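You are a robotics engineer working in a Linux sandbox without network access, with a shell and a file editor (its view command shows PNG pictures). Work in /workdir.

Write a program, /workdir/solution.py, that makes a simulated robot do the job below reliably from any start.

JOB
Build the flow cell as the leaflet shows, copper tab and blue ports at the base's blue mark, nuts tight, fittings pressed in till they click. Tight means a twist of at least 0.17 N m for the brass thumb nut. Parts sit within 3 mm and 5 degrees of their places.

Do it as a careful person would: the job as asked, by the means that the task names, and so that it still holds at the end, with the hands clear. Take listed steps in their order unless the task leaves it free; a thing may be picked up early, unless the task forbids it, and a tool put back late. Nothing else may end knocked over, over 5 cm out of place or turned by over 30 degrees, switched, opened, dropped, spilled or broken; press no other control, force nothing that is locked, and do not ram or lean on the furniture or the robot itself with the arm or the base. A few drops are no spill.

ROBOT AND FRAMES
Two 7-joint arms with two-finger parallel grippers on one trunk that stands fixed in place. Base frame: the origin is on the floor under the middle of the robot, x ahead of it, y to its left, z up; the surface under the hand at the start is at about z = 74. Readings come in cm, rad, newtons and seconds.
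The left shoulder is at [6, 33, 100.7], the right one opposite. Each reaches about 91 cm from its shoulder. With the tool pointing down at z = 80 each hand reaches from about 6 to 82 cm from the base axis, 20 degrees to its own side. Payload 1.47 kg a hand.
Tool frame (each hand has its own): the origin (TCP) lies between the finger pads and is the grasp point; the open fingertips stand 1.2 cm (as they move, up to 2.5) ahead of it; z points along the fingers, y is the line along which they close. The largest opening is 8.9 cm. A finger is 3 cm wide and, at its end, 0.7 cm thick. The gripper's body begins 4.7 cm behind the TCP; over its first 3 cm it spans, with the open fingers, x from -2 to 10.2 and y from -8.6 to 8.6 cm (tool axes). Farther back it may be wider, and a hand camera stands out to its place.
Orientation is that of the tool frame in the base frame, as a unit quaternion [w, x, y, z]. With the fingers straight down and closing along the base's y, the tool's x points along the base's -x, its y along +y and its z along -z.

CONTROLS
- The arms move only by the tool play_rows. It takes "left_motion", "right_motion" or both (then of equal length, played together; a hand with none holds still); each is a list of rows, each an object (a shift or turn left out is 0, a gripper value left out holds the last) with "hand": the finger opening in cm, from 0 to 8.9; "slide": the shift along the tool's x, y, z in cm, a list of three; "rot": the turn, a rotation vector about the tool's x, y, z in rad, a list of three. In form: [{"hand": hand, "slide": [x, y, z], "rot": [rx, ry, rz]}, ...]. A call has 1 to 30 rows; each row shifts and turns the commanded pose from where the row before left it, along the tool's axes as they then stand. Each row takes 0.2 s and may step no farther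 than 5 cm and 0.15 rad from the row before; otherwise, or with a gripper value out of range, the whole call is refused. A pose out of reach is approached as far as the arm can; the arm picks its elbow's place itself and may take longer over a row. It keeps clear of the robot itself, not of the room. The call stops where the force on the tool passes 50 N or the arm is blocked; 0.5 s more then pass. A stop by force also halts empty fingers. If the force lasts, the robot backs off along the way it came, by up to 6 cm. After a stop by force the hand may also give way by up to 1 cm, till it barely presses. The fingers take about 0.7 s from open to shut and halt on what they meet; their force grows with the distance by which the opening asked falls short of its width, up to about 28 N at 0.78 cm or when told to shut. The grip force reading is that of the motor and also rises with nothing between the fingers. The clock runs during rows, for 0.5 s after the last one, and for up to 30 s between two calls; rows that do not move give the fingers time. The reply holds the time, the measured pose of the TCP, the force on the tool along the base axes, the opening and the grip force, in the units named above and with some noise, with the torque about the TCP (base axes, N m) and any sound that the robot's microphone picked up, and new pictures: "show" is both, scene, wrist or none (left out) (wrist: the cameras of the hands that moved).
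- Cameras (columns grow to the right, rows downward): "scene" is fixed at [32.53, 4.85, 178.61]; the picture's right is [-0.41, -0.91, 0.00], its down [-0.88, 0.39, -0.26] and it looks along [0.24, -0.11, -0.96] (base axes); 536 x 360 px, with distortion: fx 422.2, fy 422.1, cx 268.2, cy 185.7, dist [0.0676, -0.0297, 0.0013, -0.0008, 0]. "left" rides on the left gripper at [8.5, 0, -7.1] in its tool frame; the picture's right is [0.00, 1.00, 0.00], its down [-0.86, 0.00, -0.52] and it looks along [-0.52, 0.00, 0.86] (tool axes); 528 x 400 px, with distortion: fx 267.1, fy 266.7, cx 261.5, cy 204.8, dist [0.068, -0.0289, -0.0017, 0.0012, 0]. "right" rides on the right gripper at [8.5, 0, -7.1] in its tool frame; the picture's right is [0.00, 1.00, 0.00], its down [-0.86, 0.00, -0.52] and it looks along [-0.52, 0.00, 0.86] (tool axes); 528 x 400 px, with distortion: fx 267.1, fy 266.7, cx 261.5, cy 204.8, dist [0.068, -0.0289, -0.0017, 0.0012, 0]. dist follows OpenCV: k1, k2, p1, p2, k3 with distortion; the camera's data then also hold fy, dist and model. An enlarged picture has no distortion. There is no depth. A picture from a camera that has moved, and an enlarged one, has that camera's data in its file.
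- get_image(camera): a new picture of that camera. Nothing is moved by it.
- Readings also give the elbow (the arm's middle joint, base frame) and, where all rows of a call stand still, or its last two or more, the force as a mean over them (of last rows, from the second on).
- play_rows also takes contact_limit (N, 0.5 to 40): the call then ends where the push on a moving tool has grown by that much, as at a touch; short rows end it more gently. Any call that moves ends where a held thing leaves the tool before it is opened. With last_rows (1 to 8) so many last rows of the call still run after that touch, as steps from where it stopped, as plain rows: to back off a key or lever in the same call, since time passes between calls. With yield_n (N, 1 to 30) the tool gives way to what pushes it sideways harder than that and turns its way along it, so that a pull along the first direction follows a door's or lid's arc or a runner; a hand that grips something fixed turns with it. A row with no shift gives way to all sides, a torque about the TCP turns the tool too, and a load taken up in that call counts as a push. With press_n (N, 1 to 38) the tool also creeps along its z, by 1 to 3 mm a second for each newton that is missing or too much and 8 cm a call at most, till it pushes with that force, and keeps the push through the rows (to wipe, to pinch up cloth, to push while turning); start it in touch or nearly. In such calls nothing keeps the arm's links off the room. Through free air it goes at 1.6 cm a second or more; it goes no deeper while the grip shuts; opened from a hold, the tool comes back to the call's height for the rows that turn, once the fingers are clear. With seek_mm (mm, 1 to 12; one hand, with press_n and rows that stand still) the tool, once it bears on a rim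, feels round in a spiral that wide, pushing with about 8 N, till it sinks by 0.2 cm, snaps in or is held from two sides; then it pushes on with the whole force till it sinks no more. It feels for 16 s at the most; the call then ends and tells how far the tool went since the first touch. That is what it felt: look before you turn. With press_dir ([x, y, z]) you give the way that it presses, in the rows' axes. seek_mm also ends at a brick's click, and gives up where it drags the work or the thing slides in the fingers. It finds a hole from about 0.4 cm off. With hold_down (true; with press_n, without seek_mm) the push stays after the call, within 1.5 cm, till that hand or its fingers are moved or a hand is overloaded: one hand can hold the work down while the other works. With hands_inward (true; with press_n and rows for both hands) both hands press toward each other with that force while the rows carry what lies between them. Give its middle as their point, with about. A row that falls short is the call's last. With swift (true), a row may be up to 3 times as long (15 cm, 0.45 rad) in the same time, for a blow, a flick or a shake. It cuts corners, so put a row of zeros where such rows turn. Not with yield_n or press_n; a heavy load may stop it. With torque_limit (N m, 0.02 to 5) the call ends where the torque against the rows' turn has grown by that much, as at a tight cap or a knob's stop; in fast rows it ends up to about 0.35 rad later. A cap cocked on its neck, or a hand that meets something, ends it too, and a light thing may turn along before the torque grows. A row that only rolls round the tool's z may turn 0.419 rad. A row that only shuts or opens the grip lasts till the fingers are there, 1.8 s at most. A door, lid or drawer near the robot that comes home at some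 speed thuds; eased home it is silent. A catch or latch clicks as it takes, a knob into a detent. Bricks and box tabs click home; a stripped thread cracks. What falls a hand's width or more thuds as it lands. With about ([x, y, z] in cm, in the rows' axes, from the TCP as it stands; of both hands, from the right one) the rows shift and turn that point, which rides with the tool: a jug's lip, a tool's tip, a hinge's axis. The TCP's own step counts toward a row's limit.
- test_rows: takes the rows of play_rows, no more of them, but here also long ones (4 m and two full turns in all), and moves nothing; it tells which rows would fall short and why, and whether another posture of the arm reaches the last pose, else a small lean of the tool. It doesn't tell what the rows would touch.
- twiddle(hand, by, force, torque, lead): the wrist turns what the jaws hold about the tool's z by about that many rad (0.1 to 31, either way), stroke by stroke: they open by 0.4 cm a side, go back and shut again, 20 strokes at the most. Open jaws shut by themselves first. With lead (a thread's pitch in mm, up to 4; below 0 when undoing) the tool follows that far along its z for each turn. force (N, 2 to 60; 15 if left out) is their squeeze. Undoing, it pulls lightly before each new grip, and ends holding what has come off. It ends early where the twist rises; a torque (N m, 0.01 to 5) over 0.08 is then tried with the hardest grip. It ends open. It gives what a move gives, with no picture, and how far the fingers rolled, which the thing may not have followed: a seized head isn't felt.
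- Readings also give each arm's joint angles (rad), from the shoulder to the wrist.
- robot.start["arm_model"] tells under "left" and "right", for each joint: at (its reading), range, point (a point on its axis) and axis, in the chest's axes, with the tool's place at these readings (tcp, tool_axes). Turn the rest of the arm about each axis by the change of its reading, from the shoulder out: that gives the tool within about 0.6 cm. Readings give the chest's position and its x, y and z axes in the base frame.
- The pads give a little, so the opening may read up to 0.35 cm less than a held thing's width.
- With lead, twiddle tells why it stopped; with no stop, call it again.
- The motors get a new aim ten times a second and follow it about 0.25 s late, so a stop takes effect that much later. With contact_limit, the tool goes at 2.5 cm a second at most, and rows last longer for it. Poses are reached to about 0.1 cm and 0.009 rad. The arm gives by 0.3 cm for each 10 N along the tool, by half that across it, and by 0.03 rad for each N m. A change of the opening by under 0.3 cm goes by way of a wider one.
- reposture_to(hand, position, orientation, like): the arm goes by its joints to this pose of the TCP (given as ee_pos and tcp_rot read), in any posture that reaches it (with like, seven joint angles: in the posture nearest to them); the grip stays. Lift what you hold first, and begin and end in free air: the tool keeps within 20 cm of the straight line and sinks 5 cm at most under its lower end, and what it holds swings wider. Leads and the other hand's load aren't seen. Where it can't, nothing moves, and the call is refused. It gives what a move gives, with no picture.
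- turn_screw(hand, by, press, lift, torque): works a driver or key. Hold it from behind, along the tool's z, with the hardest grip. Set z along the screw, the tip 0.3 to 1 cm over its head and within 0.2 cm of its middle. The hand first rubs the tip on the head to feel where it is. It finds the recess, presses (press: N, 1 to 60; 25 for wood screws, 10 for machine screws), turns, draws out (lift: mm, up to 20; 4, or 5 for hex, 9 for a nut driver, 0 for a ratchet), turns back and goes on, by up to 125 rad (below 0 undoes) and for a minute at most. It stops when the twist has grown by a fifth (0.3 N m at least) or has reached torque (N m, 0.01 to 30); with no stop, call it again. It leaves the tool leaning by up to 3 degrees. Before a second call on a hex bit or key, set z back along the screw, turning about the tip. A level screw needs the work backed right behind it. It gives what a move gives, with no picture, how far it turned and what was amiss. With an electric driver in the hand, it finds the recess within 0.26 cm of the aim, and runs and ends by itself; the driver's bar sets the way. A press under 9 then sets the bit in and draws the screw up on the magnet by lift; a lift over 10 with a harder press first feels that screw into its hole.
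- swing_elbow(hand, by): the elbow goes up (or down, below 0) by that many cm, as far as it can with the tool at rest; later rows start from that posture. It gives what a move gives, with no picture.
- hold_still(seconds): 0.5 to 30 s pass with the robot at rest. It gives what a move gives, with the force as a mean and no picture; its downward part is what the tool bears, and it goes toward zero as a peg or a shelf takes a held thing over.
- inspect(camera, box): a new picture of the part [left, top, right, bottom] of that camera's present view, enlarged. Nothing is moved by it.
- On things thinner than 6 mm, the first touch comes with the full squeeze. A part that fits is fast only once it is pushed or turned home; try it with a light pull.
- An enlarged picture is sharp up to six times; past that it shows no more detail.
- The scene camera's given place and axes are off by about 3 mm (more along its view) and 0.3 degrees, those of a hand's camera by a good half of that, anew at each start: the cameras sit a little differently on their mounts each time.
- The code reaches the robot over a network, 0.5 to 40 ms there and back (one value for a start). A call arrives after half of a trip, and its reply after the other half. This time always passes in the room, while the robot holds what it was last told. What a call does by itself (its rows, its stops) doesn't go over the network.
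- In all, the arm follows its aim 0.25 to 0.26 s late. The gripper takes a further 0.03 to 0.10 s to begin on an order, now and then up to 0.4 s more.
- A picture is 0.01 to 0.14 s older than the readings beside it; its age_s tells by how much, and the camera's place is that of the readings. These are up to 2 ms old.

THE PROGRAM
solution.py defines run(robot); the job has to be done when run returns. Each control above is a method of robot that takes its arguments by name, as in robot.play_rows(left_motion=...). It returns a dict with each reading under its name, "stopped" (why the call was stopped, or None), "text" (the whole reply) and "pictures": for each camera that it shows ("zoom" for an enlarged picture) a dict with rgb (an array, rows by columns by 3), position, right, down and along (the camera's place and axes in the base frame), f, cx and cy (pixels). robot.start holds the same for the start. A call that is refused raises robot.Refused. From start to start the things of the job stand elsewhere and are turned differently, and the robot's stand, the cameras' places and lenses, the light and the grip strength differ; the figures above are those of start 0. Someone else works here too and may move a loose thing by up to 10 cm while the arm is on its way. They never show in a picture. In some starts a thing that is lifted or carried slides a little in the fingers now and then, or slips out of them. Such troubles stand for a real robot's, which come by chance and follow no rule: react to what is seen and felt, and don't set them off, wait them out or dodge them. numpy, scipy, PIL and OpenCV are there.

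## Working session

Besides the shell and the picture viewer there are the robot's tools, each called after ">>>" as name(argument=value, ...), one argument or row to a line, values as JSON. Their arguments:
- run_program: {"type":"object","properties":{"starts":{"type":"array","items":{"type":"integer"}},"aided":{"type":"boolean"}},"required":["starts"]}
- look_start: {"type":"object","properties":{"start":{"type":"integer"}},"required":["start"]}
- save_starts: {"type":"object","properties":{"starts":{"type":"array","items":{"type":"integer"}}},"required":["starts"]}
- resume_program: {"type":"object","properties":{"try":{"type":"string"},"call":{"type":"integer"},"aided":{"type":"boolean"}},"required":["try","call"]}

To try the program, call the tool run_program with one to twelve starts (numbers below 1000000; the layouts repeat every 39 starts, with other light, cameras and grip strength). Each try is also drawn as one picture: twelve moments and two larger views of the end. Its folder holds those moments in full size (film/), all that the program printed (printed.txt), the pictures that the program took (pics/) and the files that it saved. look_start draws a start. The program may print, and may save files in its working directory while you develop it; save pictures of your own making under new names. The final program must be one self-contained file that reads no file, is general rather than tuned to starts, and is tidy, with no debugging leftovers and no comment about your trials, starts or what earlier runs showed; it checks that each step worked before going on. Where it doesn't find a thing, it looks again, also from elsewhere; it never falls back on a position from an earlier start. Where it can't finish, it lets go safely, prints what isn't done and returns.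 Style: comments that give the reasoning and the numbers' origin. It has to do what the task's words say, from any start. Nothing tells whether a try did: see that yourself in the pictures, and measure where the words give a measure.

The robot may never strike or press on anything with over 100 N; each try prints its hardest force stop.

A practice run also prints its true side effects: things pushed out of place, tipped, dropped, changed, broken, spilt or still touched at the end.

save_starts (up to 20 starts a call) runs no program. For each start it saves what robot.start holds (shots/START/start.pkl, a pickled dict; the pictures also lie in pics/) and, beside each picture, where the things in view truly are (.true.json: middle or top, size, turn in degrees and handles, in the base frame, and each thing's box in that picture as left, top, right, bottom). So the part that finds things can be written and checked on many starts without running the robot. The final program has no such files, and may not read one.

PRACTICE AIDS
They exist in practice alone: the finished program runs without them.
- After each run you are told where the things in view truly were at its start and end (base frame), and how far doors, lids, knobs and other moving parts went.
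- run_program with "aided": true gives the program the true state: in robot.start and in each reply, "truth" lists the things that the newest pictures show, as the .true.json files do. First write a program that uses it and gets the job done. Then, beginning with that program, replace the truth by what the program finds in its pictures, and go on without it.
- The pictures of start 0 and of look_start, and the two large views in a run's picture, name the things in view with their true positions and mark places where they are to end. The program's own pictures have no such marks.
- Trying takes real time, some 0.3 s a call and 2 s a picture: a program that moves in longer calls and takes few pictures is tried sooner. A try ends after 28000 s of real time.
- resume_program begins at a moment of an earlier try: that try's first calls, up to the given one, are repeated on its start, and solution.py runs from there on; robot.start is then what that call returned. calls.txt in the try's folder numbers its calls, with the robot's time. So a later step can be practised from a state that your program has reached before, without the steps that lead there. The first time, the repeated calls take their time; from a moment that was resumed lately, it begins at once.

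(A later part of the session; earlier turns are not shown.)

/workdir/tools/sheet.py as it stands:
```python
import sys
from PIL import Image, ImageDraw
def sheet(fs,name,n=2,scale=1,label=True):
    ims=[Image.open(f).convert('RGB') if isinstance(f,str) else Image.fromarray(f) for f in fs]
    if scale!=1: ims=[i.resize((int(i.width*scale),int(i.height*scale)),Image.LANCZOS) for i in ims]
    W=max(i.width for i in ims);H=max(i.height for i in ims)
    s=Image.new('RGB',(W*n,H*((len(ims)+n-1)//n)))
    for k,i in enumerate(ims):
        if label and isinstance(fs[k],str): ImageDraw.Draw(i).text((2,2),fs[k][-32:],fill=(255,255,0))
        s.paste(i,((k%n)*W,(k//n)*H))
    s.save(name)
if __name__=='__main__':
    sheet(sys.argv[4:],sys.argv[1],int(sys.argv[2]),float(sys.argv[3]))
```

View /tmp/a.png

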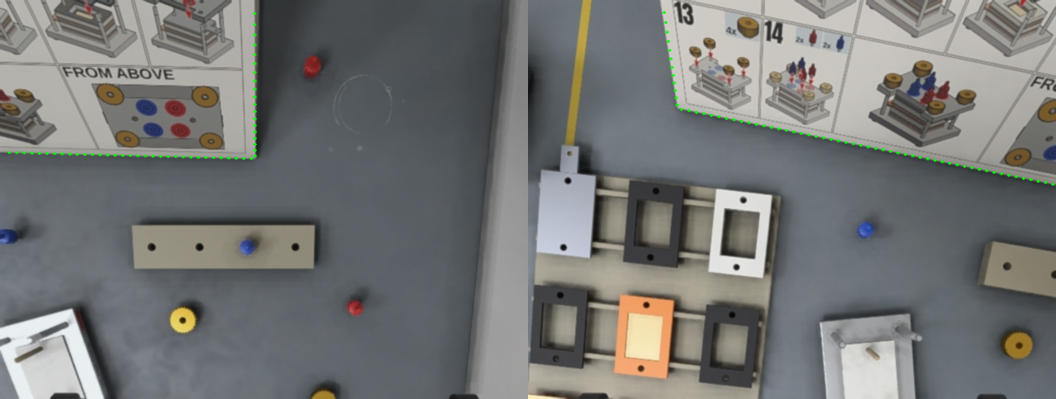

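```bash
cd /workdir; ls; ls src dev tools; cat src/p1_shapes.py
```

```text
data
dev
pics
runs
shots
solution.py
src
start0
tools
dev:
e1.py
e10.py
e2.py
e3.py
e4.py
e5.py
e6.py
e7.py
e8.py
e9.py
lib0.py

src:
p1_shapes.py
p2_vision.py

tools:
geo.py
off.py
pk.py
sheet.py
"""Builds the flow cell that the leaflet shows.

The right hand does the assembly; the left hand only brings parts that the right one cannot
reach.  Parts are found by fitting models of their edges to the hand cameras' pictures: roughly
in a survey from above, exactly from close by before each grasp, and once more in the fingers.
Lengths are in cm, angles in rad, forces in N; poses are 4 x 4 matrices in the base frame.
"""
import itertools

import cv2
import numpy as np
from scipy import fft, ndimage
from scipy.spatial.transform import Rotation

TABLE = 74.0
DEG = np.pi / 180


class Trouble(Exception):
    """A step did not work out; the text says what was seen or felt."""


# ---------------------------------------------------------------------------------------------
# Poses
# ---------------------------------------------------------------------------------------------

def pose(x=0.0, y=0.0, z=0.0, yaw=0.0):
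    c, s = np.cos(yaw), np.sin(yaw)
    return np.array([[c, -s, 0, x], [s, c, 0, y], [0, 0, 1, z], [0, 0, 0, 1.0]])


def step(shift=(0, 0, 0), turn=(0, 0, 0)):
    """The pose made of a shift and a rotation vector."""
    T = pose(*shift)
    T[:3, :3] = cv2.Rodrigues(np.asarray(turn, float))[0]
    return T


def inverse(T):
    return np.linalg.inv(T)


def place(T, points):
    return np.asarray(points, float) @ T[:3, :3].T + T[:3, 3]


def difference(A, B):
    """Shift and rotation vector that lead from pose A to pose B, in A's axes."""
    D = inverse(A) @ B
    return np.r_[D[:3, 3], Rotation.from_matrix(D[:3, :3]).as_rotvec()]


def heading(T):
    return np.arctan2(T[1, 0], T[0, 0])


def tilt(T):
    return np.arccos(np.clip(T[2, 2], -1, 1))


def apart(A, B):
    """Distance of two poses as seen from above."""
    return np.linalg.norm(A[:2, 3] - B[:2, 3])


def raised(T, dz):
    return pose(z=dz) @ T


def wrap(angle, period=2 * np.pi):
    return (angle + period / 2) % period - period / 2


# ---------------------------------------------------------------------------------------------
# Shapes.  All sizes were measured in enlarged hand-camera pictures.  A shape's origin is the
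# middle of its foot; x runs along its length, from the blue end to the red end.
# ---------------------------------------------------------------------------------------------

UP = np.array([0, 0, 1.0])


def rectangle(length, width, x=0.0):
    a, b = length / 2, width / 2
    return [(x - a, -b), (x + a, -b), (x + a, b), (x - a, b)]


def circle(radius, x=0.0, y=0.0, corners=16):
    angles = np.arange(corners) * 2 * np.pi / corners
    reach = radius / np.cos(np.pi / corners)  # so that the sides' middles lie on the circle
    return np.c_[x + reach * np.cos(angles), y + reach * np.sin(angles)]


class Shape:
    """The edges that a camera can see of a thing, and the blocks that it fills."""

    def __init__(self):
        self.edges = np.zeros((0, 4, 3))  # point, direction and the normals of its two faces
        self.posts = []                   # x, y, bottom z and radius, top z and radius
        self.blocks = []                  # pose of the middle, half sizes, radius of the corners

    def rim(self, corners, z, face=1, spacing=0.3):
        """The edge of a top (face=1) or bottom face; corners go anticlockwise round the solid."""
        corners = np.c_[corners, np.full(len(corners), z)]
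        for a, b in zip(corners, np.roll(corners, -1, axis=0)):
            length = np.linalg.norm(b - a)
            along, count = (b - a) / length, max(1, int(length / spacing))
            rows = [[a + (b - a) * (i + 0.5) / count, along, face * UP, np.cross(along, UP)]
                    for i in range(count)]
            self.edges = np.r_[self.edges, rows]
        return self

    def hole(self, corners, z):
        return self.rim(corners[::-1], z)

    def block(self, middle, size, rounded=0.0):
        self.blocks.append((pose(*middle), np.array(size) / 2, rounded))
        return self

    def slab(self, length, width, bottom, top, x=0.0, spacing=0.3):
        corners = rectangle(length, width, x)
        self.rim(corners, top, 1, spacing).rim(corners, bottom, -1, 2 * spacing)
        return self.block((x, 0, (bottom + top) / 2), (length, width, top - bottom))

    def post(self, x, y, bottom, top, radius, top_radius=None, corners=16):
        top_radius = top_radius or radius
        self.posts.append((x, y, bottom, radius, top, top_radius))
        self.rim(circle(top_radius, x, y, corners), top)
        return self.block((x, y, (bottom + top) / 2), (2 * radius, 2 * radius, top - bottom), radius)

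    def blocks_at(self, T):
        return [(T @ B, half, rounded) for B, half, rounded in self.blocks]

    def seen_from(self, eye):
        """Points and directions of the edges that face an eye (given in the shape's frame)."""
        points, along = self.edges[:, 0], self.edges[:, 1]
        facing = np.einsum('nfk,nk->nf', self.edges[:, 2:], eye - points).max(axis=1) > 0
        points, along = [points[facing]], [along[facing]]
        for x, y, z0, r0, z1, r1 in self.posts:
            bearing = np.arctan2(eye[1] - y, eye[0] - x)
            spread = np.arccos(min(1, r0 / (np.hypot(eye[0] - x, eye[1] - y) + 1e-9)))
            share = np.arange(0.15, z1 - z0, 0.3)[:, None] / (z1 - z0)
            for side in (bearing - spread, bearing + spread):
                out = np.array([np.cos(side), np.sin(side), 0])
                a, b = [x, y, z0] + r0 * out, [x, y, z1] + r1 * out
                points.append(a + share * (b - a))
                along.append(np.tile((b - a) / np.linalg.norm(b - a), (len(share), 1)))
        return np.concatenate(points), np.concatenate(along)


PLATE, WINDOW = (7.4, 5.0), (4.2, 3.2)
PINS = [(-3.0, 0.0), (3.0, 0.0)]
RODS = [(-4.6, -3.0), (4.6, 3.0), (4.6, -3.0), (-4.6, 3.0)]  # crosswise, to clamp evenly
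PORTS = [('red', 1.45, -1.5), ('red', 1.45, 1.5), ('blue', -1.45, -1.5), ('blue', -1.45, 1.5)]
BASE_TOP, PAD_TOP, PIN_TOP, ROD_TOP = 1.6, 2.0, 6.6, 8.3
BODY = (0.9, 2.4, 0.66)  # a fitting's knurled body: bottom, top, radius; the spigot is below it
HOLDER_TOP, HOLDER_HOLES = 1.6, (-6.75, -2.25, 2.25, 6.75)
RAIL_TOP = 1.5


def plate_shape(thickness, window=False, tab=0):
    shape = Shape().slab(*PLATE, 0, thickness)
    for x, y in PINS:
        shape.hole(circle(0.31, x, y, 10), thickness)
    if window:
        shape.hole(rectangle(*WINDOW), thickness)
    if tab:
        shape.slab(2.4, 1.6, 0, thickness, x=tab * 4.9)
    return shape


def base_shape():
    shape = Shape().slab(12.0, 8.4, 0, BASE_TOP).slab(*PLATE, BASE_TOP, PAD_TOP)
    for x, y in RODS:
        shape.post(x, y, BASE_TOP, ROD_TOP, 0.3, corners=8)
    for x, y in PINS:
        shape.post(x, y, PAD_TOP, PIN_TOP - 0.4, 0.25, corners=4)
    return shape


def end_plate_shape():
    half = [(-6, -4.2), (-3.5, -4.2), (-3.5, -2.7), (3.5, -2.7), (3.5, -4.2), (6, -4.2)]
    corners = half + [(-x, -y) for x, y in half]
    shape = Shape().rim(corners, 1.4).rim(corners, 0, -1, 0.6).block((0, 0, 0.7), (12, 5.4, 1.4))
    for x in (-4.75, 4.75):
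        shape.block((x, 0, 0.7), (2.5, 8.4, 1.4))
    for x, y in RODS:
        shape.hole(circle(0.37, x, y, 10), 1.4)
    for _, x, y in PORTS:
        shape.hole(circle(1.04, x, y), 1.4).hole(circle(0.525, x, y, 10), 1.4)
    return shape


def nut_shape():
    shape = Shape().post(0, 0, 0, 1.6, 1.23, corners=32).rim(circle(1.23, corners=24), 0, -1)
    return shape.hole(circle(0.33, corners=24), 1.6)


def fitting_shape():
    bottom, top, radius = BODY
    shape = Shape().post(0, 0, bottom, top, radius).rim(circle(radius), bottom, -1)
    shape.post(0, 0, 0, bottom, 0.3, corners=4).rim(circle(0.3, corners=12), 0, -1)
    return shape.post(0, 0, 2.9, 3.6, 0.28, 0.17).block((0, 0, 2.65), (0.4, 0.4, 0.5), 0.2)


def holder_shape():
    shape = Shape().slab(17.0, 4.0, 0, HOLDER_TOP)
    for x in HOLDER_HOLES:
        shape.hole(circle(0.37, x, 0, 8), HOLDER_TOP)
    return shape


def slot_shape():
    """The piece of the ribbed board under one plate: two rails on a thin sheet."""
    shape = Shape().block((0, 0, 0.25), (10.4, 8.4, 0.5))
    for x in (-2.4, 2.4):
        shape.block((x, 0, RAIL_TOP / 2), (0.4, 8.4, RAIL_TOP))
    return shape


def leaflet_shape(lean=37 * DEG, width=42.0, height=33.0):
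    """A board that leans back from its foot, which runs along y."""
    sheet = Shape().rim(rectangle(height, width, height / 2), 0, 1, 0.7)
    sheet.block((height / 2, 0, -0.4), (height, width, 0.8))
    T = step(turn=(0, lean - np.pi / 2, 0))
    sheet.edges, sheet.blocks = sheet.edges @ T[:3, :3].T, sheet.blocks_at(T)
    return sheet


class Kind:
    """A sort of thing: its shape, its height, the width by which it is held, and after what
    turn about the vertical it is the same again (0 for round things)."""

    def __init__(self, name, shape, height, width=None, period=np.pi):
        self.name, self.shape, self.height = name, shape, height
        self.width, self.period = width, period


BASE = Kind('base', base_shape(), BASE_TOP)
COPPER = Kind('copper cathode', plate_shape(0.3, tab=-1), 0.3, 5.0, 2 * np.pi)
ANODE = Kind('titanium anode', plate_shape(0.3, tab=1), 0.3, 5.0, 2 * np.pi)
GASKET = Kind('gasket', plate_shape(0.3, window=True), 0.3, 5.0)
MEMBRANE = Kind('membrane', plate_shape(0.3, window=True), 0.3, 5.0)
FRAME = Kind('flow frame', plate_shape(0.8, window=True), 0.8, 5.0)
BLANK = Kind('plate', plate_shape(0.3), 0.3)  # what all five have in common
FELT = Kind('felt pad', Shape().slab(4.0, 3.0, 0, 1.0, spacing=0.15), 1.0, 3.0)
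END_PLATE = Kind('end plate', end_plate_shape(), 1.4, 5.4, 2 * np.pi)
NUT = Kind('thumb nut', nut_shape(), 1.6, 2.45, 0)
FITTINGS = {colour: Kind(colour + ' fitting', fitting_shape(), 3.6, 1.27, 0)
            for colour in ('red', 'blue')}
HOLDER = Kind('fitting holder', holder_shape(), HOLDER_TOP)
SLOT = Kind('place on the parts board', slot_shape(), RAIL_TOP)
LEAFLET = Kind('leaflet', leaflet_shape(), 0.0, period=2 * np.pi)
WALL = Kind('wall', Shape().block((0, -20, 40), (400, 40, 200)), 0.0)
PLATES = (COPPER, ANODE, GASKET, MEMBRANE, FRAME)

# Steps 2 to 12 of the leaflet, each with the height of its foot over the base's foot.
LAYERS = [(COPPER, 2.0), (GASKET, 2.3), (FELT, 2.3), (FRAME, 2.6), (GASKET, 3.39),
          (MEMBRANE, 3.68), (GASKET, 3.98), (FRAME, 4.27), (GASKET, 5.06), (ANODE, 5.35),
          (END_PLATE, 5.63)]
CELL_TOP = LAYERS[-1][1] + END_PLATE.height


class Thing:
    def __init__(self, kind, T, score=1.0):
        self.kind, self.T, self.score = kind, T, score

    def blocks(self):
        return self.kind.shape.blocks_at(self.T)

    def middle(self):
        return place(self.T, (0, 0, self.kind.height / 2))


# ---------------------------------------------------------------------------------------------
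# The gripper, in its tool frame (measured in pictures from the other hand's camera)
# ---------------------------------------------------------------------------------------------

def finger_tip(opening):
    """How far the fingertips stand ahead of the TCP."""
    return float(np.interp(opening, [0, 1.2, 2.5, 5, 7, 8.9], [2.45, 2.5, 2.5, 2.28, 1.87, 1.22]))


def finger_shape(opening):
    """Each finger is a pad plate with a rib on its back, and two links that lead to the body."""
    a, tip, shape = opening / 2, finger_tip(opening), Shape()
    for side in (-1, 1):
        shape.block((0, side * (a + 0.35), tip - 1.95), (3.0, 0.7, 3.9))
        shape.block((0, side * (a + 0.98), tip - 2.4), (1.5, 0.56, 3.0))
        shape.block((0, side * (a + 1.0), tip - 5.2), (2.8, 1.8, 2.8))
        shape.block((0, side * (a + 3.1), tip - 7.3), (1.4, 3.2, 4.0))
    return shape
```

```bash
cd /workdir; cat src/p2_vision.py; cat tools/off.py
```

```text
# ---------------------------------------------------------------------------------------------
# Pictures and the fitting of shapes to them
# ---------------------------------------------------------------------------------------------

def sample(image, pixels):
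    """Bilinear values of an image at an array of (column, row) pairs; 0 outside."""
    grid = np.asarray(pixels, np.float32).reshape(-1, np.shape(pixels)[-2], 2)
    values = cv2.remap(image, grid, None, cv2.INTER_LINEAR)
    return values.reshape(np.shape(pixels)[:-1] + image.shape[2:])


def edge_field(image):
    """The squared colour gradient as a vector of doubled angle, so that polarity drops out."""
    gx = cv2.Sobel(image, cv2.CV_32F, 1, 0, scale=1 / 8)
    gy = cv2.Sobel(image, cv2.CV_32F, 0, 1, scale=1 / 8)
    return np.dstack([(gx * gx - gy * gy).mean(axis=2), (2 * gx * gy).mean(axis=2)])


def is_hidden(points, eye, blocks):
    """Which points have a block between them and the eye."""
    hidden = np.zeros(len(points), bool)
    for B, half, rounded in blocks:
        # Shrunk a little, so that a block does not hide its own edges.
        half = half - 0.04 - 0.3 * rounded * np.array([1, 1, 0])
        start = (points - B[:3, 3]) @ B[:3, :3]
        ray = (eye - points) @ B[:3, :3] + 1e-9
        a, b = (-half - start) / ray, (half - start) / ray
        enter, leave = np.minimum(a, b).max(axis=1), np.maximum(a, b).min(axis=1)
        hidden |= (enter < leave) & (leave > 0) & (enter < 1)
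    return hidden


class View:
    """An enlarged (and hence undistorted) picture of a hand camera."""

    def __init__(self, picture, mount, hand_blocks):
        self.rgb = cv2.GaussianBlur(picture['rgb'].astype(np.float32), (0, 0), 0.7)
        self.field = edge_field(self.rgb)
        self.f, self.centre = picture['f'], np.array([picture['cx'], picture['cy']])
        self.size = np.array(self.rgb.shape[1::-1])
        self.given = pose(*picture['position'])
        self.given[:3, :3] = np.array([picture[k] for k in ('right', 'down', 'along')]).T
        self.hand_blocks = hand_blocks
        self.set_mount(mount)

    def set_mount(self, mount):
        """mount: how the camera really sits, relative to the pose that comes with the picture."""
        self.T = self.given @ mount
        self.eye = self.T[:3, 3]

    def local(self, points):
        return (np.asarray(points, float) - self.eye) @ self.T[:3, :3]

    def pixels(self, points):
        X = self.local(points)
        return self.centre + self.f * X[..., :2] / np.maximum(X[..., 2:], 1e-3)

    def on_level(self, pixels, z):
        """Where the rays through some pixels meet the level z."""
        xy = (np.asarray(pixels, float) - self.centre) / self.f
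        rays = np.concatenate([xy, np.ones_like(xy[..., :1])], axis=-1) @ self.T[:3, :3].T
        return self.eye + rays * (z - self.eye[2]) / rays[..., 2:]

    def frames(self, points, margin=3):
        pixels = self.pixels(points)
        return ((pixels >= margin) & (pixels < self.size - margin)).all(axis=-1)

    def shows(self, points, blocks=()):
        points = np.atleast_2d(points)
        return self.frames(points) & ~is_hidden(points, self.eye, self.hand_blocks + list(blocks))

    def colour(self, points, blocks=()):
        """The median colour at those points that are in view, or None."""
        points = points[self.shows(points, blocks)]
        return np.median(sample(self.rgb, self.pixels(points)), axis=0) if len(points) else None


class Probe:
    """The edge strength along the normals of a shape's visible edges, in one picture, and how far
    each edge moves along its normal when the shape or the camera moves."""

    def __init__(self, view, shape, T, blocks, spread):
        points, along = shape.seen_from(place(inverse(T), view.eye))
        keep = view.shows(place(T, points), shape.blocks_at(T) + list(blocks))
        self.count = int(keep.sum())
        if not self.count:
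            return
        points, along = points[keep], along[keep] @ T[:3, :3].T
        world = place(T, points)
        pixels = view.pixels(world)
        normal = (view.pixels(world + 0.01 * along) - pixels) @ [[0, 1], [-1, 0]]
        normal /= np.linalg.norm(normal, axis=1, keepdims=True) + 1e-9
        X = view.local(world)
        self.scale = view.f / X[:, 2]  # pixels per cm
        slope = self.scale[:, None] * np.c_[normal, -(normal * X[:, :2]).sum(axis=1) / X[:, 2]]
        own = slope @ view.T[:3, :3].T @ T[:3, :3]
        self.by_pose = np.c_[own, np.cross(points, own)]
        self.by_mount = -np.c_[slope, np.cross(X, slope)]
        self.blur = np.linalg.norm(self.by_pose * spread, axis=1).mean()
        reach = int(min(2.5 * self.blur + 4, 150))
        self.offsets = np.arange(-reach, reach + 1.0)
        field = sample(view.field, pixels[:, None] + self.offsets[:, None] * normal[:, None])
        doubled = np.c_[normal[:, 0] ** 2 - normal[:, 1] ** 2, 2 * normal.prod(axis=1)]
        strength = np.sqrt(np.maximum((field * doubled[:, None]).sum(axis=2), 0))
        before, here, after = strength[:, :-2], strength[:, 1:-1], strength[:, 2:]
        self.offsets = self.offsets[1:-1]
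        # Grain makes gradients of up to about 1 level a pixel; from 5 on an edge counts in full.
        self.peaks = np.where((here > before) & (here >= after), np.clip((here - 1) / 4, 0, 1), 0)
        self.exact = self.offsets + 0.5 * (after - before) / np.maximum(2 * here - before - after, 1e-6)

    def reward(self, moves):
        """How well the edges would be met after each of these changes of the pose."""
        width = 0.25 * self.blur + 0.7
        kernel = -0.5 * (np.arange(-int(3 * width), int(3 * width) + 1) / width) ** 2
        near = np.exp(ndimage.grey_dilation(np.log(self.peaks + 1e-6), structure=kernel[None]))
        index = np.rint(self.by_pose @ moves.T - self.offsets[0]).astype(int)
        return np.take_along_axis(near, np.clip(index, 0, near.shape[1] - 1), axis=1).sum(axis=0)

    def matches(self):
        """Each edge's distance to the picture's edge that goes with it, and the trust in that."""
        width = np.maximum(0.035 * self.scale, 1.0)[:, None]
        trust = self.peaks * np.exp(-0.5 * (self.exact / width) ** 2)
        best = trust.argmax(axis=1)[:, None]
        return (np.take_along_axis(a, best, axis=1)[:, 0] for a in (self.exact, trust))


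def level_spread(shift, turn):
    """The uncertainty of a pose that is known to be level at a known height."""
    return np.array([shift, shift, 0, 0, 0, turn])


def probes_of(views, shape, T, blocks, spread):
    probes = [Probe(view, shape, T, blocks, spread) for view in views]
    return [probe for probe in probes if probe.count >= 8]


def fit(views, shape, T, spread, blocks=()):
    """The pose near T at which a shape's edges best meet those in the pictures, and the share of
    its visible edges that is found there.  spread: how far T may be off, as three shifts and
    three turns in its own axes.  blocks: other things that may hide it."""
    spread = np.asarray(spread, float)
    draws = np.r_[np.zeros((1, 6)), np.random.default_rng(0).normal(size=(1500, 6))]
    moved = np.zeros(6)
    for shrink in 0.5 ** np.arange(6):  # a random search that narrows round by round
        probes = probes_of(views, shape, T, blocks, shrink * spread)
        if not probes:
            return T, 0.0
        moves = draws * spread * shrink
        reward = sum(p.reward(moves) for p in probes) / sum(p.count for p in probes)
        best = moves[np.argmax(reward - 0.003 * (((moved + moves) / (spread + 1e-9)) ** 2).sum(axis=1))]
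        T, moved = T @ step(best[:3], best[3:]), moved + best
        if max(p.blur for p in probes) < 1.5:
            break
    for _ in range(3):  # least squares for the last fraction of a pixel
        probes = probes_of(views, shape, T, blocks, np.zeros(6))
        if not probes:
            return T, 0.0
        miss, trust = map(np.concatenate, zip(*(p.matches() for p in probes)))
        J = np.concatenate([p.by_pose for p in probes]) * spread
        # Neighbouring samples share their errors, so about ten of them count as one.
        change = spread * np.linalg.solve(J.T @ (J * trust[:, None]) + 10 * np.eye(6),
                                          J.T @ (miss * trust) - 10 * moved / (spread + 1e-9))
        T, moved = T @ step(change[:3], change[3:]), moved + change
    return T, float(trust.mean())


def fit_mount(views, shape, T, mount):
    """Fits a level thing's pose and the camera's mount together, from views of several sides."""
    # Each view alone tells where the thing seems to be; the mount has to explain the differences.
    seeming = [fit([view], shape, T, [0.25, 0.25, 0.15, 0, 0, 0.02])[0] for view in views]
    prior = np.r_[level_spread(1.0, 0.1), [0.15] * 3, [0.003] * 3]
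    moved = np.r_[np.zeros(6), difference(np.eye(4), mount)]
    for turn in range(5):
        rows, misses, trusts = [], [], []
        for view, S in zip(views, seeming):
            at = S if turn == 0 else T
            for probe in probes_of([view], shape, at, (), np.zeros(6)):
                miss, trust = probe.matches()
                rows.append(np.c_[probe.by_pose, probe.by_mount] * prior)
                misses.append(miss + probe.by_pose @ difference(T, at))
                trusts.append(trust)
        J, miss, trust = map(np.concatenate, (rows, misses, trusts))
        change = prior * np.linalg.solve(J.T @ (J * trust[:, None]) + 10 * np.eye(12),
                                         J.T @ (miss * trust) - 10 * moved / (prior + 1e-9))
        moved += change
        T, mount = T @ step(change[:3], change[3:6]), mount @ step(change[6:9], change[9:])
        for view in views:
            view.set_mount(mount)
    return T, mount, float(trust.mean())


class TopView:
    """The edges of several pictures, laid over each other on one level and seen from above.
    What lies on that level adds up; what lies above or below it is smeared out."""

    CELL = 0.14

    def __init__(self, views, z, region):
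        self.corner, self.z = np.array(region[::2], float), z
        x, y = np.meshgrid(np.arange(region[0], region[1], self.CELL),
                           np.arange(region[2], region[3], self.CELL))
        grid = np.dstack([x, y, np.full_like(x, z)])
        total, count = np.zeros(x.shape, complex), np.zeros(x.shape)
        for view in views:
            valid = view.frames(grid, margin=4)
            field = edge_field(sample(view.rgb, view.pixels(grid))) @ [1, 1j]
            total += valid * field / (np.abs(field) + 4.0 ** 2)  # saturates from 4 levels a cell
            count += valid
        self.shape = x.shape
        self.padded = [fft.next_fast_len(n + 160) for n in x.shape]
        self.spectrum = fft.fft2((total / np.maximum(count, 1)).astype(np.complex64), self.padded)

    def search(self, edges, yaws, least, apart_by):
        """Poses (best first) at which these edges meet the pictures' with a score over least."""
        best, best_yaw = np.full(self.shape, -1.0), np.zeros(self.shape)
        for yaw in yaws:
            R = pose(yaw=yaw)[:2, :2]
            cells = np.rint(edges[:, 0, :2] @ R.T / self.CELL).astype(int)
            template = np.zeros(self.padded, np.complex64)
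            np.add.at(template, (cells[:, 1], cells[:, 0]), -(edges[:, 1, :2] @ R.T @ [1, 1j]) ** 2)
            score = fft.ifft2(self.spectrum * fft.fft2(template).conj()).real / len(edges)
            score = score[:self.shape[0], :self.shape[1]]
            best_yaw[score > best] = yaw
            best = np.maximum(best, score)
        peaks = (best > least) & (best == ndimage.maximum_filter(best, int(2 * apart_by / self.CELL)))
        found = sorted(zip(best[peaks], *np.nonzero(peaks)), reverse=True)
        return [(pose(*(self.corner + self.CELL * np.array([col, row])), self.z, best_yaw[row, col]), score)
                for score, row, col in found]


def candidates(views, kind, foot, region, least=0.3):
    """Rough poses of things of one kind that stand level with their foot at a given height."""
    edges = kind.shape.edges
    edges = edges[(np.abs(edges[:, 0, 2] - kind.height - 0.2) < 0.25) & (edges[:, 2, 2] > 0)]
    size = np.linalg.norm(edges[:, 0, :2], axis=1)
    yaws = np.arange(0, np.pi, 0.28 / size.max()) if kind.period else [0.0]
    found = TopView(views, foot + kind.height, region).search(edges, yaws, least, 0.5 * size.max())
    return [(raised(T, -kind.height), score) for T, score in found]
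import pickle,json,glob,time,sys
sys.path.insert(0,'/workdir/tools')
for f in sorted(glob.glob('/workdir/src/p*.py')): exec(compile(open(f).read(),f,'exec'))
from sheet import sheet
np.set_printoptions(precision=3,suppress=True,linewidth=170)
def toolT(t): 
    T=np.eye(4); T[:3,3]=t[0]; T[:3,:3]=t[1]; return T
def mk(p,w=8.9,mount=np.eye(4)):
    return View(p,mount,finger_shape(p.get('width',w)).blocks_at(toolT(p['tcp'])) if 'tcp' in p else [])
def survey_views(i):
    s=[p for p in pickle.load(open(f'/workdir/data/survey{i}.pkl','rb')) if 'dist' not in p]
    tr={}
    for p in pickle.load(open(f'/workdir/data/survey{i}.pkl','rb')):
        for t in p['truth'] or []: tr[(t['name'],round(t['centre'][0]),round(t['centre'][1]))]=t
    return [mk(p) for p in s],list(tr.values())
def draw(view,things,scale=1,blocks=()):
    im=cv2.resize(np.clip(view.rgb,0,255).astype(np.uint8),None,fx=scale,fy=scale,interpolation=cv2.INTER_CUBIC)
    for shape,T in things:
        pts,_=shape.seen_from(place(inverse(T),view.eye)); w=place(T,pts); k=view.shows(w,shape.blocks_at(T)+list(blocks))
        for u in (view.pixels(w[k])+0.5)*scale-0.5: cv2.circle(im,(int(u[0]*16),int(u[1]*16)),14,(0,255,0),-1,cv2.LINE_AA,4)
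    return im
REGION=(26,100,-64,32)
```

```bash
cd /workdir; cat dev/lib0.py; cat dev/e9.py
```

```text
import numpy as np, cv2, pickle, time
from scipy.spatial.transform import Rotation as Rot
np.set_printoptions(precision=3,suppress=True,linewidth=160)
def qmat(q):
    return Rot.from_quat([q[1],q[2],q[3],q[0]]).as_matrix()
def matq(R):
    x,y,z,w=Rot.from_matrix(R).as_quat(); return [float(w),float(x),float(y),float(z)]
def rv2m(v): return cv2.Rodrigues(np.asarray(v,float))[0]
def m2rv(R): return Rot.from_matrix(R).as_rotvec()
def Rz(a): return rv2m([0,0,a])
DOWN=np.diag([-1.,1,-1])
def down(yaw=0,pitch=0):
    return Rz(yaw)@DOWN@rv2m([0,pitch,0])
CAM_PITCH=np.arctan2(0.5168,0.8561)
class Kin:
    def __init__(s,start,h):
        m=start['arm_model'][h]
        C=np.array(start['chest axes']).T; o=np.array(start['chest position'])
        s.q0=np.array(m['at']); s.lim=np.array(m['range'])
        s.pt=np.array(m['point'])@C.T+o; s.ax=np.array(m['axis'])@C.T
        s.ax/=np.linalg.norm(s.ax,axis=1)[:,None]
        s.p0=C@m['tcp']+o; s.R0=C@np.array(m['tool_axes']).T
        s.side=1 if h=='left' else -1
    def fk(s,q):
        R=np.eye(3);t=np.zeros(3);P=[];A=[]
        for i in range(7):
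            P.append(R@s.pt[i]+t);A.append(R@s.ax[i])
            Ri=rv2m(s.ax[i]*(q[i]-s.q0[i])); t=t+R@(s.pt[i]-Ri@s.pt[i]); R=R@Ri
        return R@s.p0+t,R@s.R0,np.array(P),np.array(A)
    def ik(s,p,R,q3=0.0):
        d=p-s.pt[0]; az=np.arctan2(d[1],d[0])
        q=np.array([-s.side*az,0.4,q3,1.5,0,1.2,0.])
        p1,R1,P,A=s.fk(q)
        e=R1.T@R; q[6]=np.arctan2(e[1,0]-e[0,1],e[0,0]+e[1,1])*np.sign(A[6]@R1[:,2])
        free=[0,1,3,4,5,6]
        for it in range(40):
            p1,R1,P,A=s.fk(q)
            e=np.r_[p-p1,30*m2rv(R@R1.T)]
            if np.linalg.norm(e)<0.01: break
            J=np.r_[np.cross(A,p1-P).T,30*A.T][:,free]
            dq=J.T@np.linalg.solve(J@J.T+2*np.eye(6),e)
            q[free]+=dq*min(1,0.4/np.abs(dq).max()); q[3]=max(q[3],0.42)
        q[6]=(q[6]+np.pi)%(2*np.pi)-np.pi
        return q,np.linalg.norm(e)
class Bot:
    def __init__(s,robot):
        s.r=robot; s.last=dict(robot.start); s.n=0; s.log=[]
        s.cmd={h:s.pose(h) for h in('left','right')}
        if 'arm_model' in robot.start: s.kin={h:Kin(robot.start,h) for h in('left','right')}
    def take(s,r):
        s.last.update({k:v for k,v in r.items() if k!='pictures'}); return r
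    def pose(s,h):
        return np.array(s.last[h+'_ee_pos'],float),qmat(s.last[h+'_tcp_rot'])
    def rows(s,p0,R0,p1,R1,step=4.0,turn=0.14,hand=None):
        rv=Rot.from_matrix(R0.T@R1).as_rotvec()
        n=max(1,int(np.ceil(np.linalg.norm(p1-p0)/step)),int(np.ceil(np.linalg.norm(rv)/turn)))
        out=[];R=R0
        for i in range(n):
            row={'slide':[float(v) for v in R.T@(p1-p0)/n],'rot':[float(v) for v in rv/n]}
            if hand is not None: row['hand']=hand
            out.append(row); R=R@Rot.from_rotvec(rv/n).as_matrix()
        return out
    def play(s,h,rows,**k):
        for i in range(0,len(rows),30):
            r=s.take(s.r.play_rows(**{h+'_motion':rows[i:i+30]},**k))
            if r['stopped']: print('STOP',r['stopped']); break
        s.extra(r)
        return r
    def extra(s,r):
        for l in r['text'].split('\n'):
            if not l.startswith(('t:','left_','right_','chest')) and 'allow a turn' not in l: print('   |',l)
    def say(s,tag,h,p=None,R=None):
        p1,R1=s.pose(h)
        if p is None: p,R=s.cmd[h]
        print(tag,h,np.round(p,2),'err',np.round(p1-p,3),np.round(m2rv(R.T@R1),4),'q',s.last[h+'_joint angles'],'F',s.last[h+'_wrist_force'],'T',s.last[h+'_ft_torque'],'w',s.last[h+'_width'],s.last[h+'_grip_force'],'t',s.last['t'])
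    def go(s,h,p,R=None,step=4.0,turn=0.14,hand=None,**k):
        p0,R0=s.cmd[h]; p=np.array(p,float)
        if R is None: R=R0
        r=s.play(h,s.rows(p0,R0,p,R,step,turn,hand),**k)
        s.cmd[h]=(p,R) if not r['stopped'] and 'out of reach' not in r['text'] else s.pose(h)
        s.say('go',h,p,R)
        return r
    def jump(s,h,p,R,q3=0.0):
        p=np.array(p,float)
        q,e=s.kin[h].ik(p,R,q3); print('ik',q,round(e,2))
        r=s.take(s.r.reposture_to(hand=h,position=[float(v) for v in p],orientation=matq(R),like=[float(v) for v in np.clip(q,s.kin[h].lim[:,0],s.kin[h].lim[:,1])]))
        s.extra(r); s.cmd[h]=(p,R); s.say('jump',h); return r
    def grip(s,h,w,n=1):
        r=s.play(h,[{'hand':w}]*n); s.say('grip',h); return r
    def pic(s,h,name=None):
        r=s.r.get_image(camera=h); p=r['pictures'][h]; s.save(p,name,h); s.truth=r.get('truth'); return p
    def zoom(s,h,box,name=None):
        r=s.r.inspect(camera=h,box=[int(b) for b in box]); p=r['pictures']['zoom']; s.save(p,name,h); return p
    def save(s,p,name,h):
        if name:
            d=dict(p)
            if h!='scene': d['tcp']=s.pose(h); d['width']=s.last[h+'_width']
            pickle.dump(d,open(name+'.pkl','wb'))
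    def cam(s,h):
        p,R=s.pose(h)
        return dict(position=p+R@[8.5,0,-7.1],right=R[:,1],down=R@[-0.8561,0,-0.5168],along=R@[-0.5168,0,0.8561],f=267.1,cx=261.5,cy=204.8,dist=[0.068,-0.0289,-0.0017,0.0012,0])
    def zoom_at(s,h,X,half,name=None):
        pic=s.cam(h)
        u=project(pic,X); d=(np.asarray(X)-pic['position'])@pic['along']
        w=max(44,pic['f']*half/d); hh=w*400/528
        return s.zoom(h,[max(0,u[0]-w),max(0,u[1]-hh),min(528,u[0]+w),min(400,u[1]+hh)],name)
def project(p,X):
    d=np.asarray(X,float)-p['position']
    x=d@p['right']/(d@p['along']); y=d@p['down']/(d@p['along'])
    if 'dist' in p:
        k1,k2,p1,p2,k3=p['dist']; r2=x*x+y*y; g=1+k1*r2+k2*r2*r2+k3*r2**3
        x,y=x*g+2*p1*x*y+p2*(r2+2*x*x),y*g+p1*(r2+2*y*y)+2*p2*x*y
    return np.stack([p['cx']+p['f']*x,p['cy']+p.get('fy',p['f'])*y],-1)
def look_pose(X,dist,yaw,pitch):
    """tool pose whose camera looks at X"""
    R=down(yaw,pitch)
    along=R@np.array([-0.5168,0,0.8561])
    cam=np.asarray(X,float)-dist*along
    return cam-R@np.array([8.5,0,-7.1]),R
def fine(b,h,p,R):
    r=b.take(b.r.reposture_to(hand=h,position=[float(v) for v in p],orientation=matq(R),like=b.last[h+'_joint angles']))
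    b.extra(r); b.cmd[h]=(np.array(p,float),R); b.say('fine',h)
def tipz(w): return float(np.interp(w,[0,1.2,2.5,5,7,8.9],[2.45,2.5,2.5,2.25,1.85,1.2]))
def truth(b,name):
    for t in b.truth['things'] if isinstance(b.truth,dict) else b.truth:
        if name in t['name']: print('   T',t['name'],t['centre'],t['yaw'],t['tilt'],t['foot_top_z'])
def run(robot):
    b=Bot(robot); D=np.radians; h='right'; out=[]
    b.say=lambda *a:None
    import builtins; pr=builtins.print; builtins.print=lambda *a,**k:None
    b.jump('left',[25,42,105],down(D(150)))
    for k,(cam,pitch,yaw) in enumerate([((44,-33,118),14,180),((60,-31,118),14,180),((72,-33,117),20,180),((66,-3,116),26,190),((59,0,118),16,190),((46,5,118),14,190)]):
        R=down(D(yaw),D(-pitch)*-1); 
        if R[0,2]<0: R=down(D(yaw),-D(pitch))
        p=np.array(cam,float)-R@[8.5,0,-7.1]
        try: b.jump(h,p,R)
        except robot.Refused as e: pr('refused',k,e); continue
        r=robot.inspect(camera=h,box=[99,0,429,250]); p=dict(r['pictures']['zoom']); p['truth']=r.get('truth'); p['tcp']=b.pose(h); out.append(p)
        if k in(1,2,5):
            r=robot.get_image(camera=h); p=dict(r['pictures'][h]); p['truth']=r.get('truth'); p['tcp']=b.pose(h); out.append(p)
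    pickle.dump(out,open('survey.pkl','wb'))
    builtins.print=pr
```

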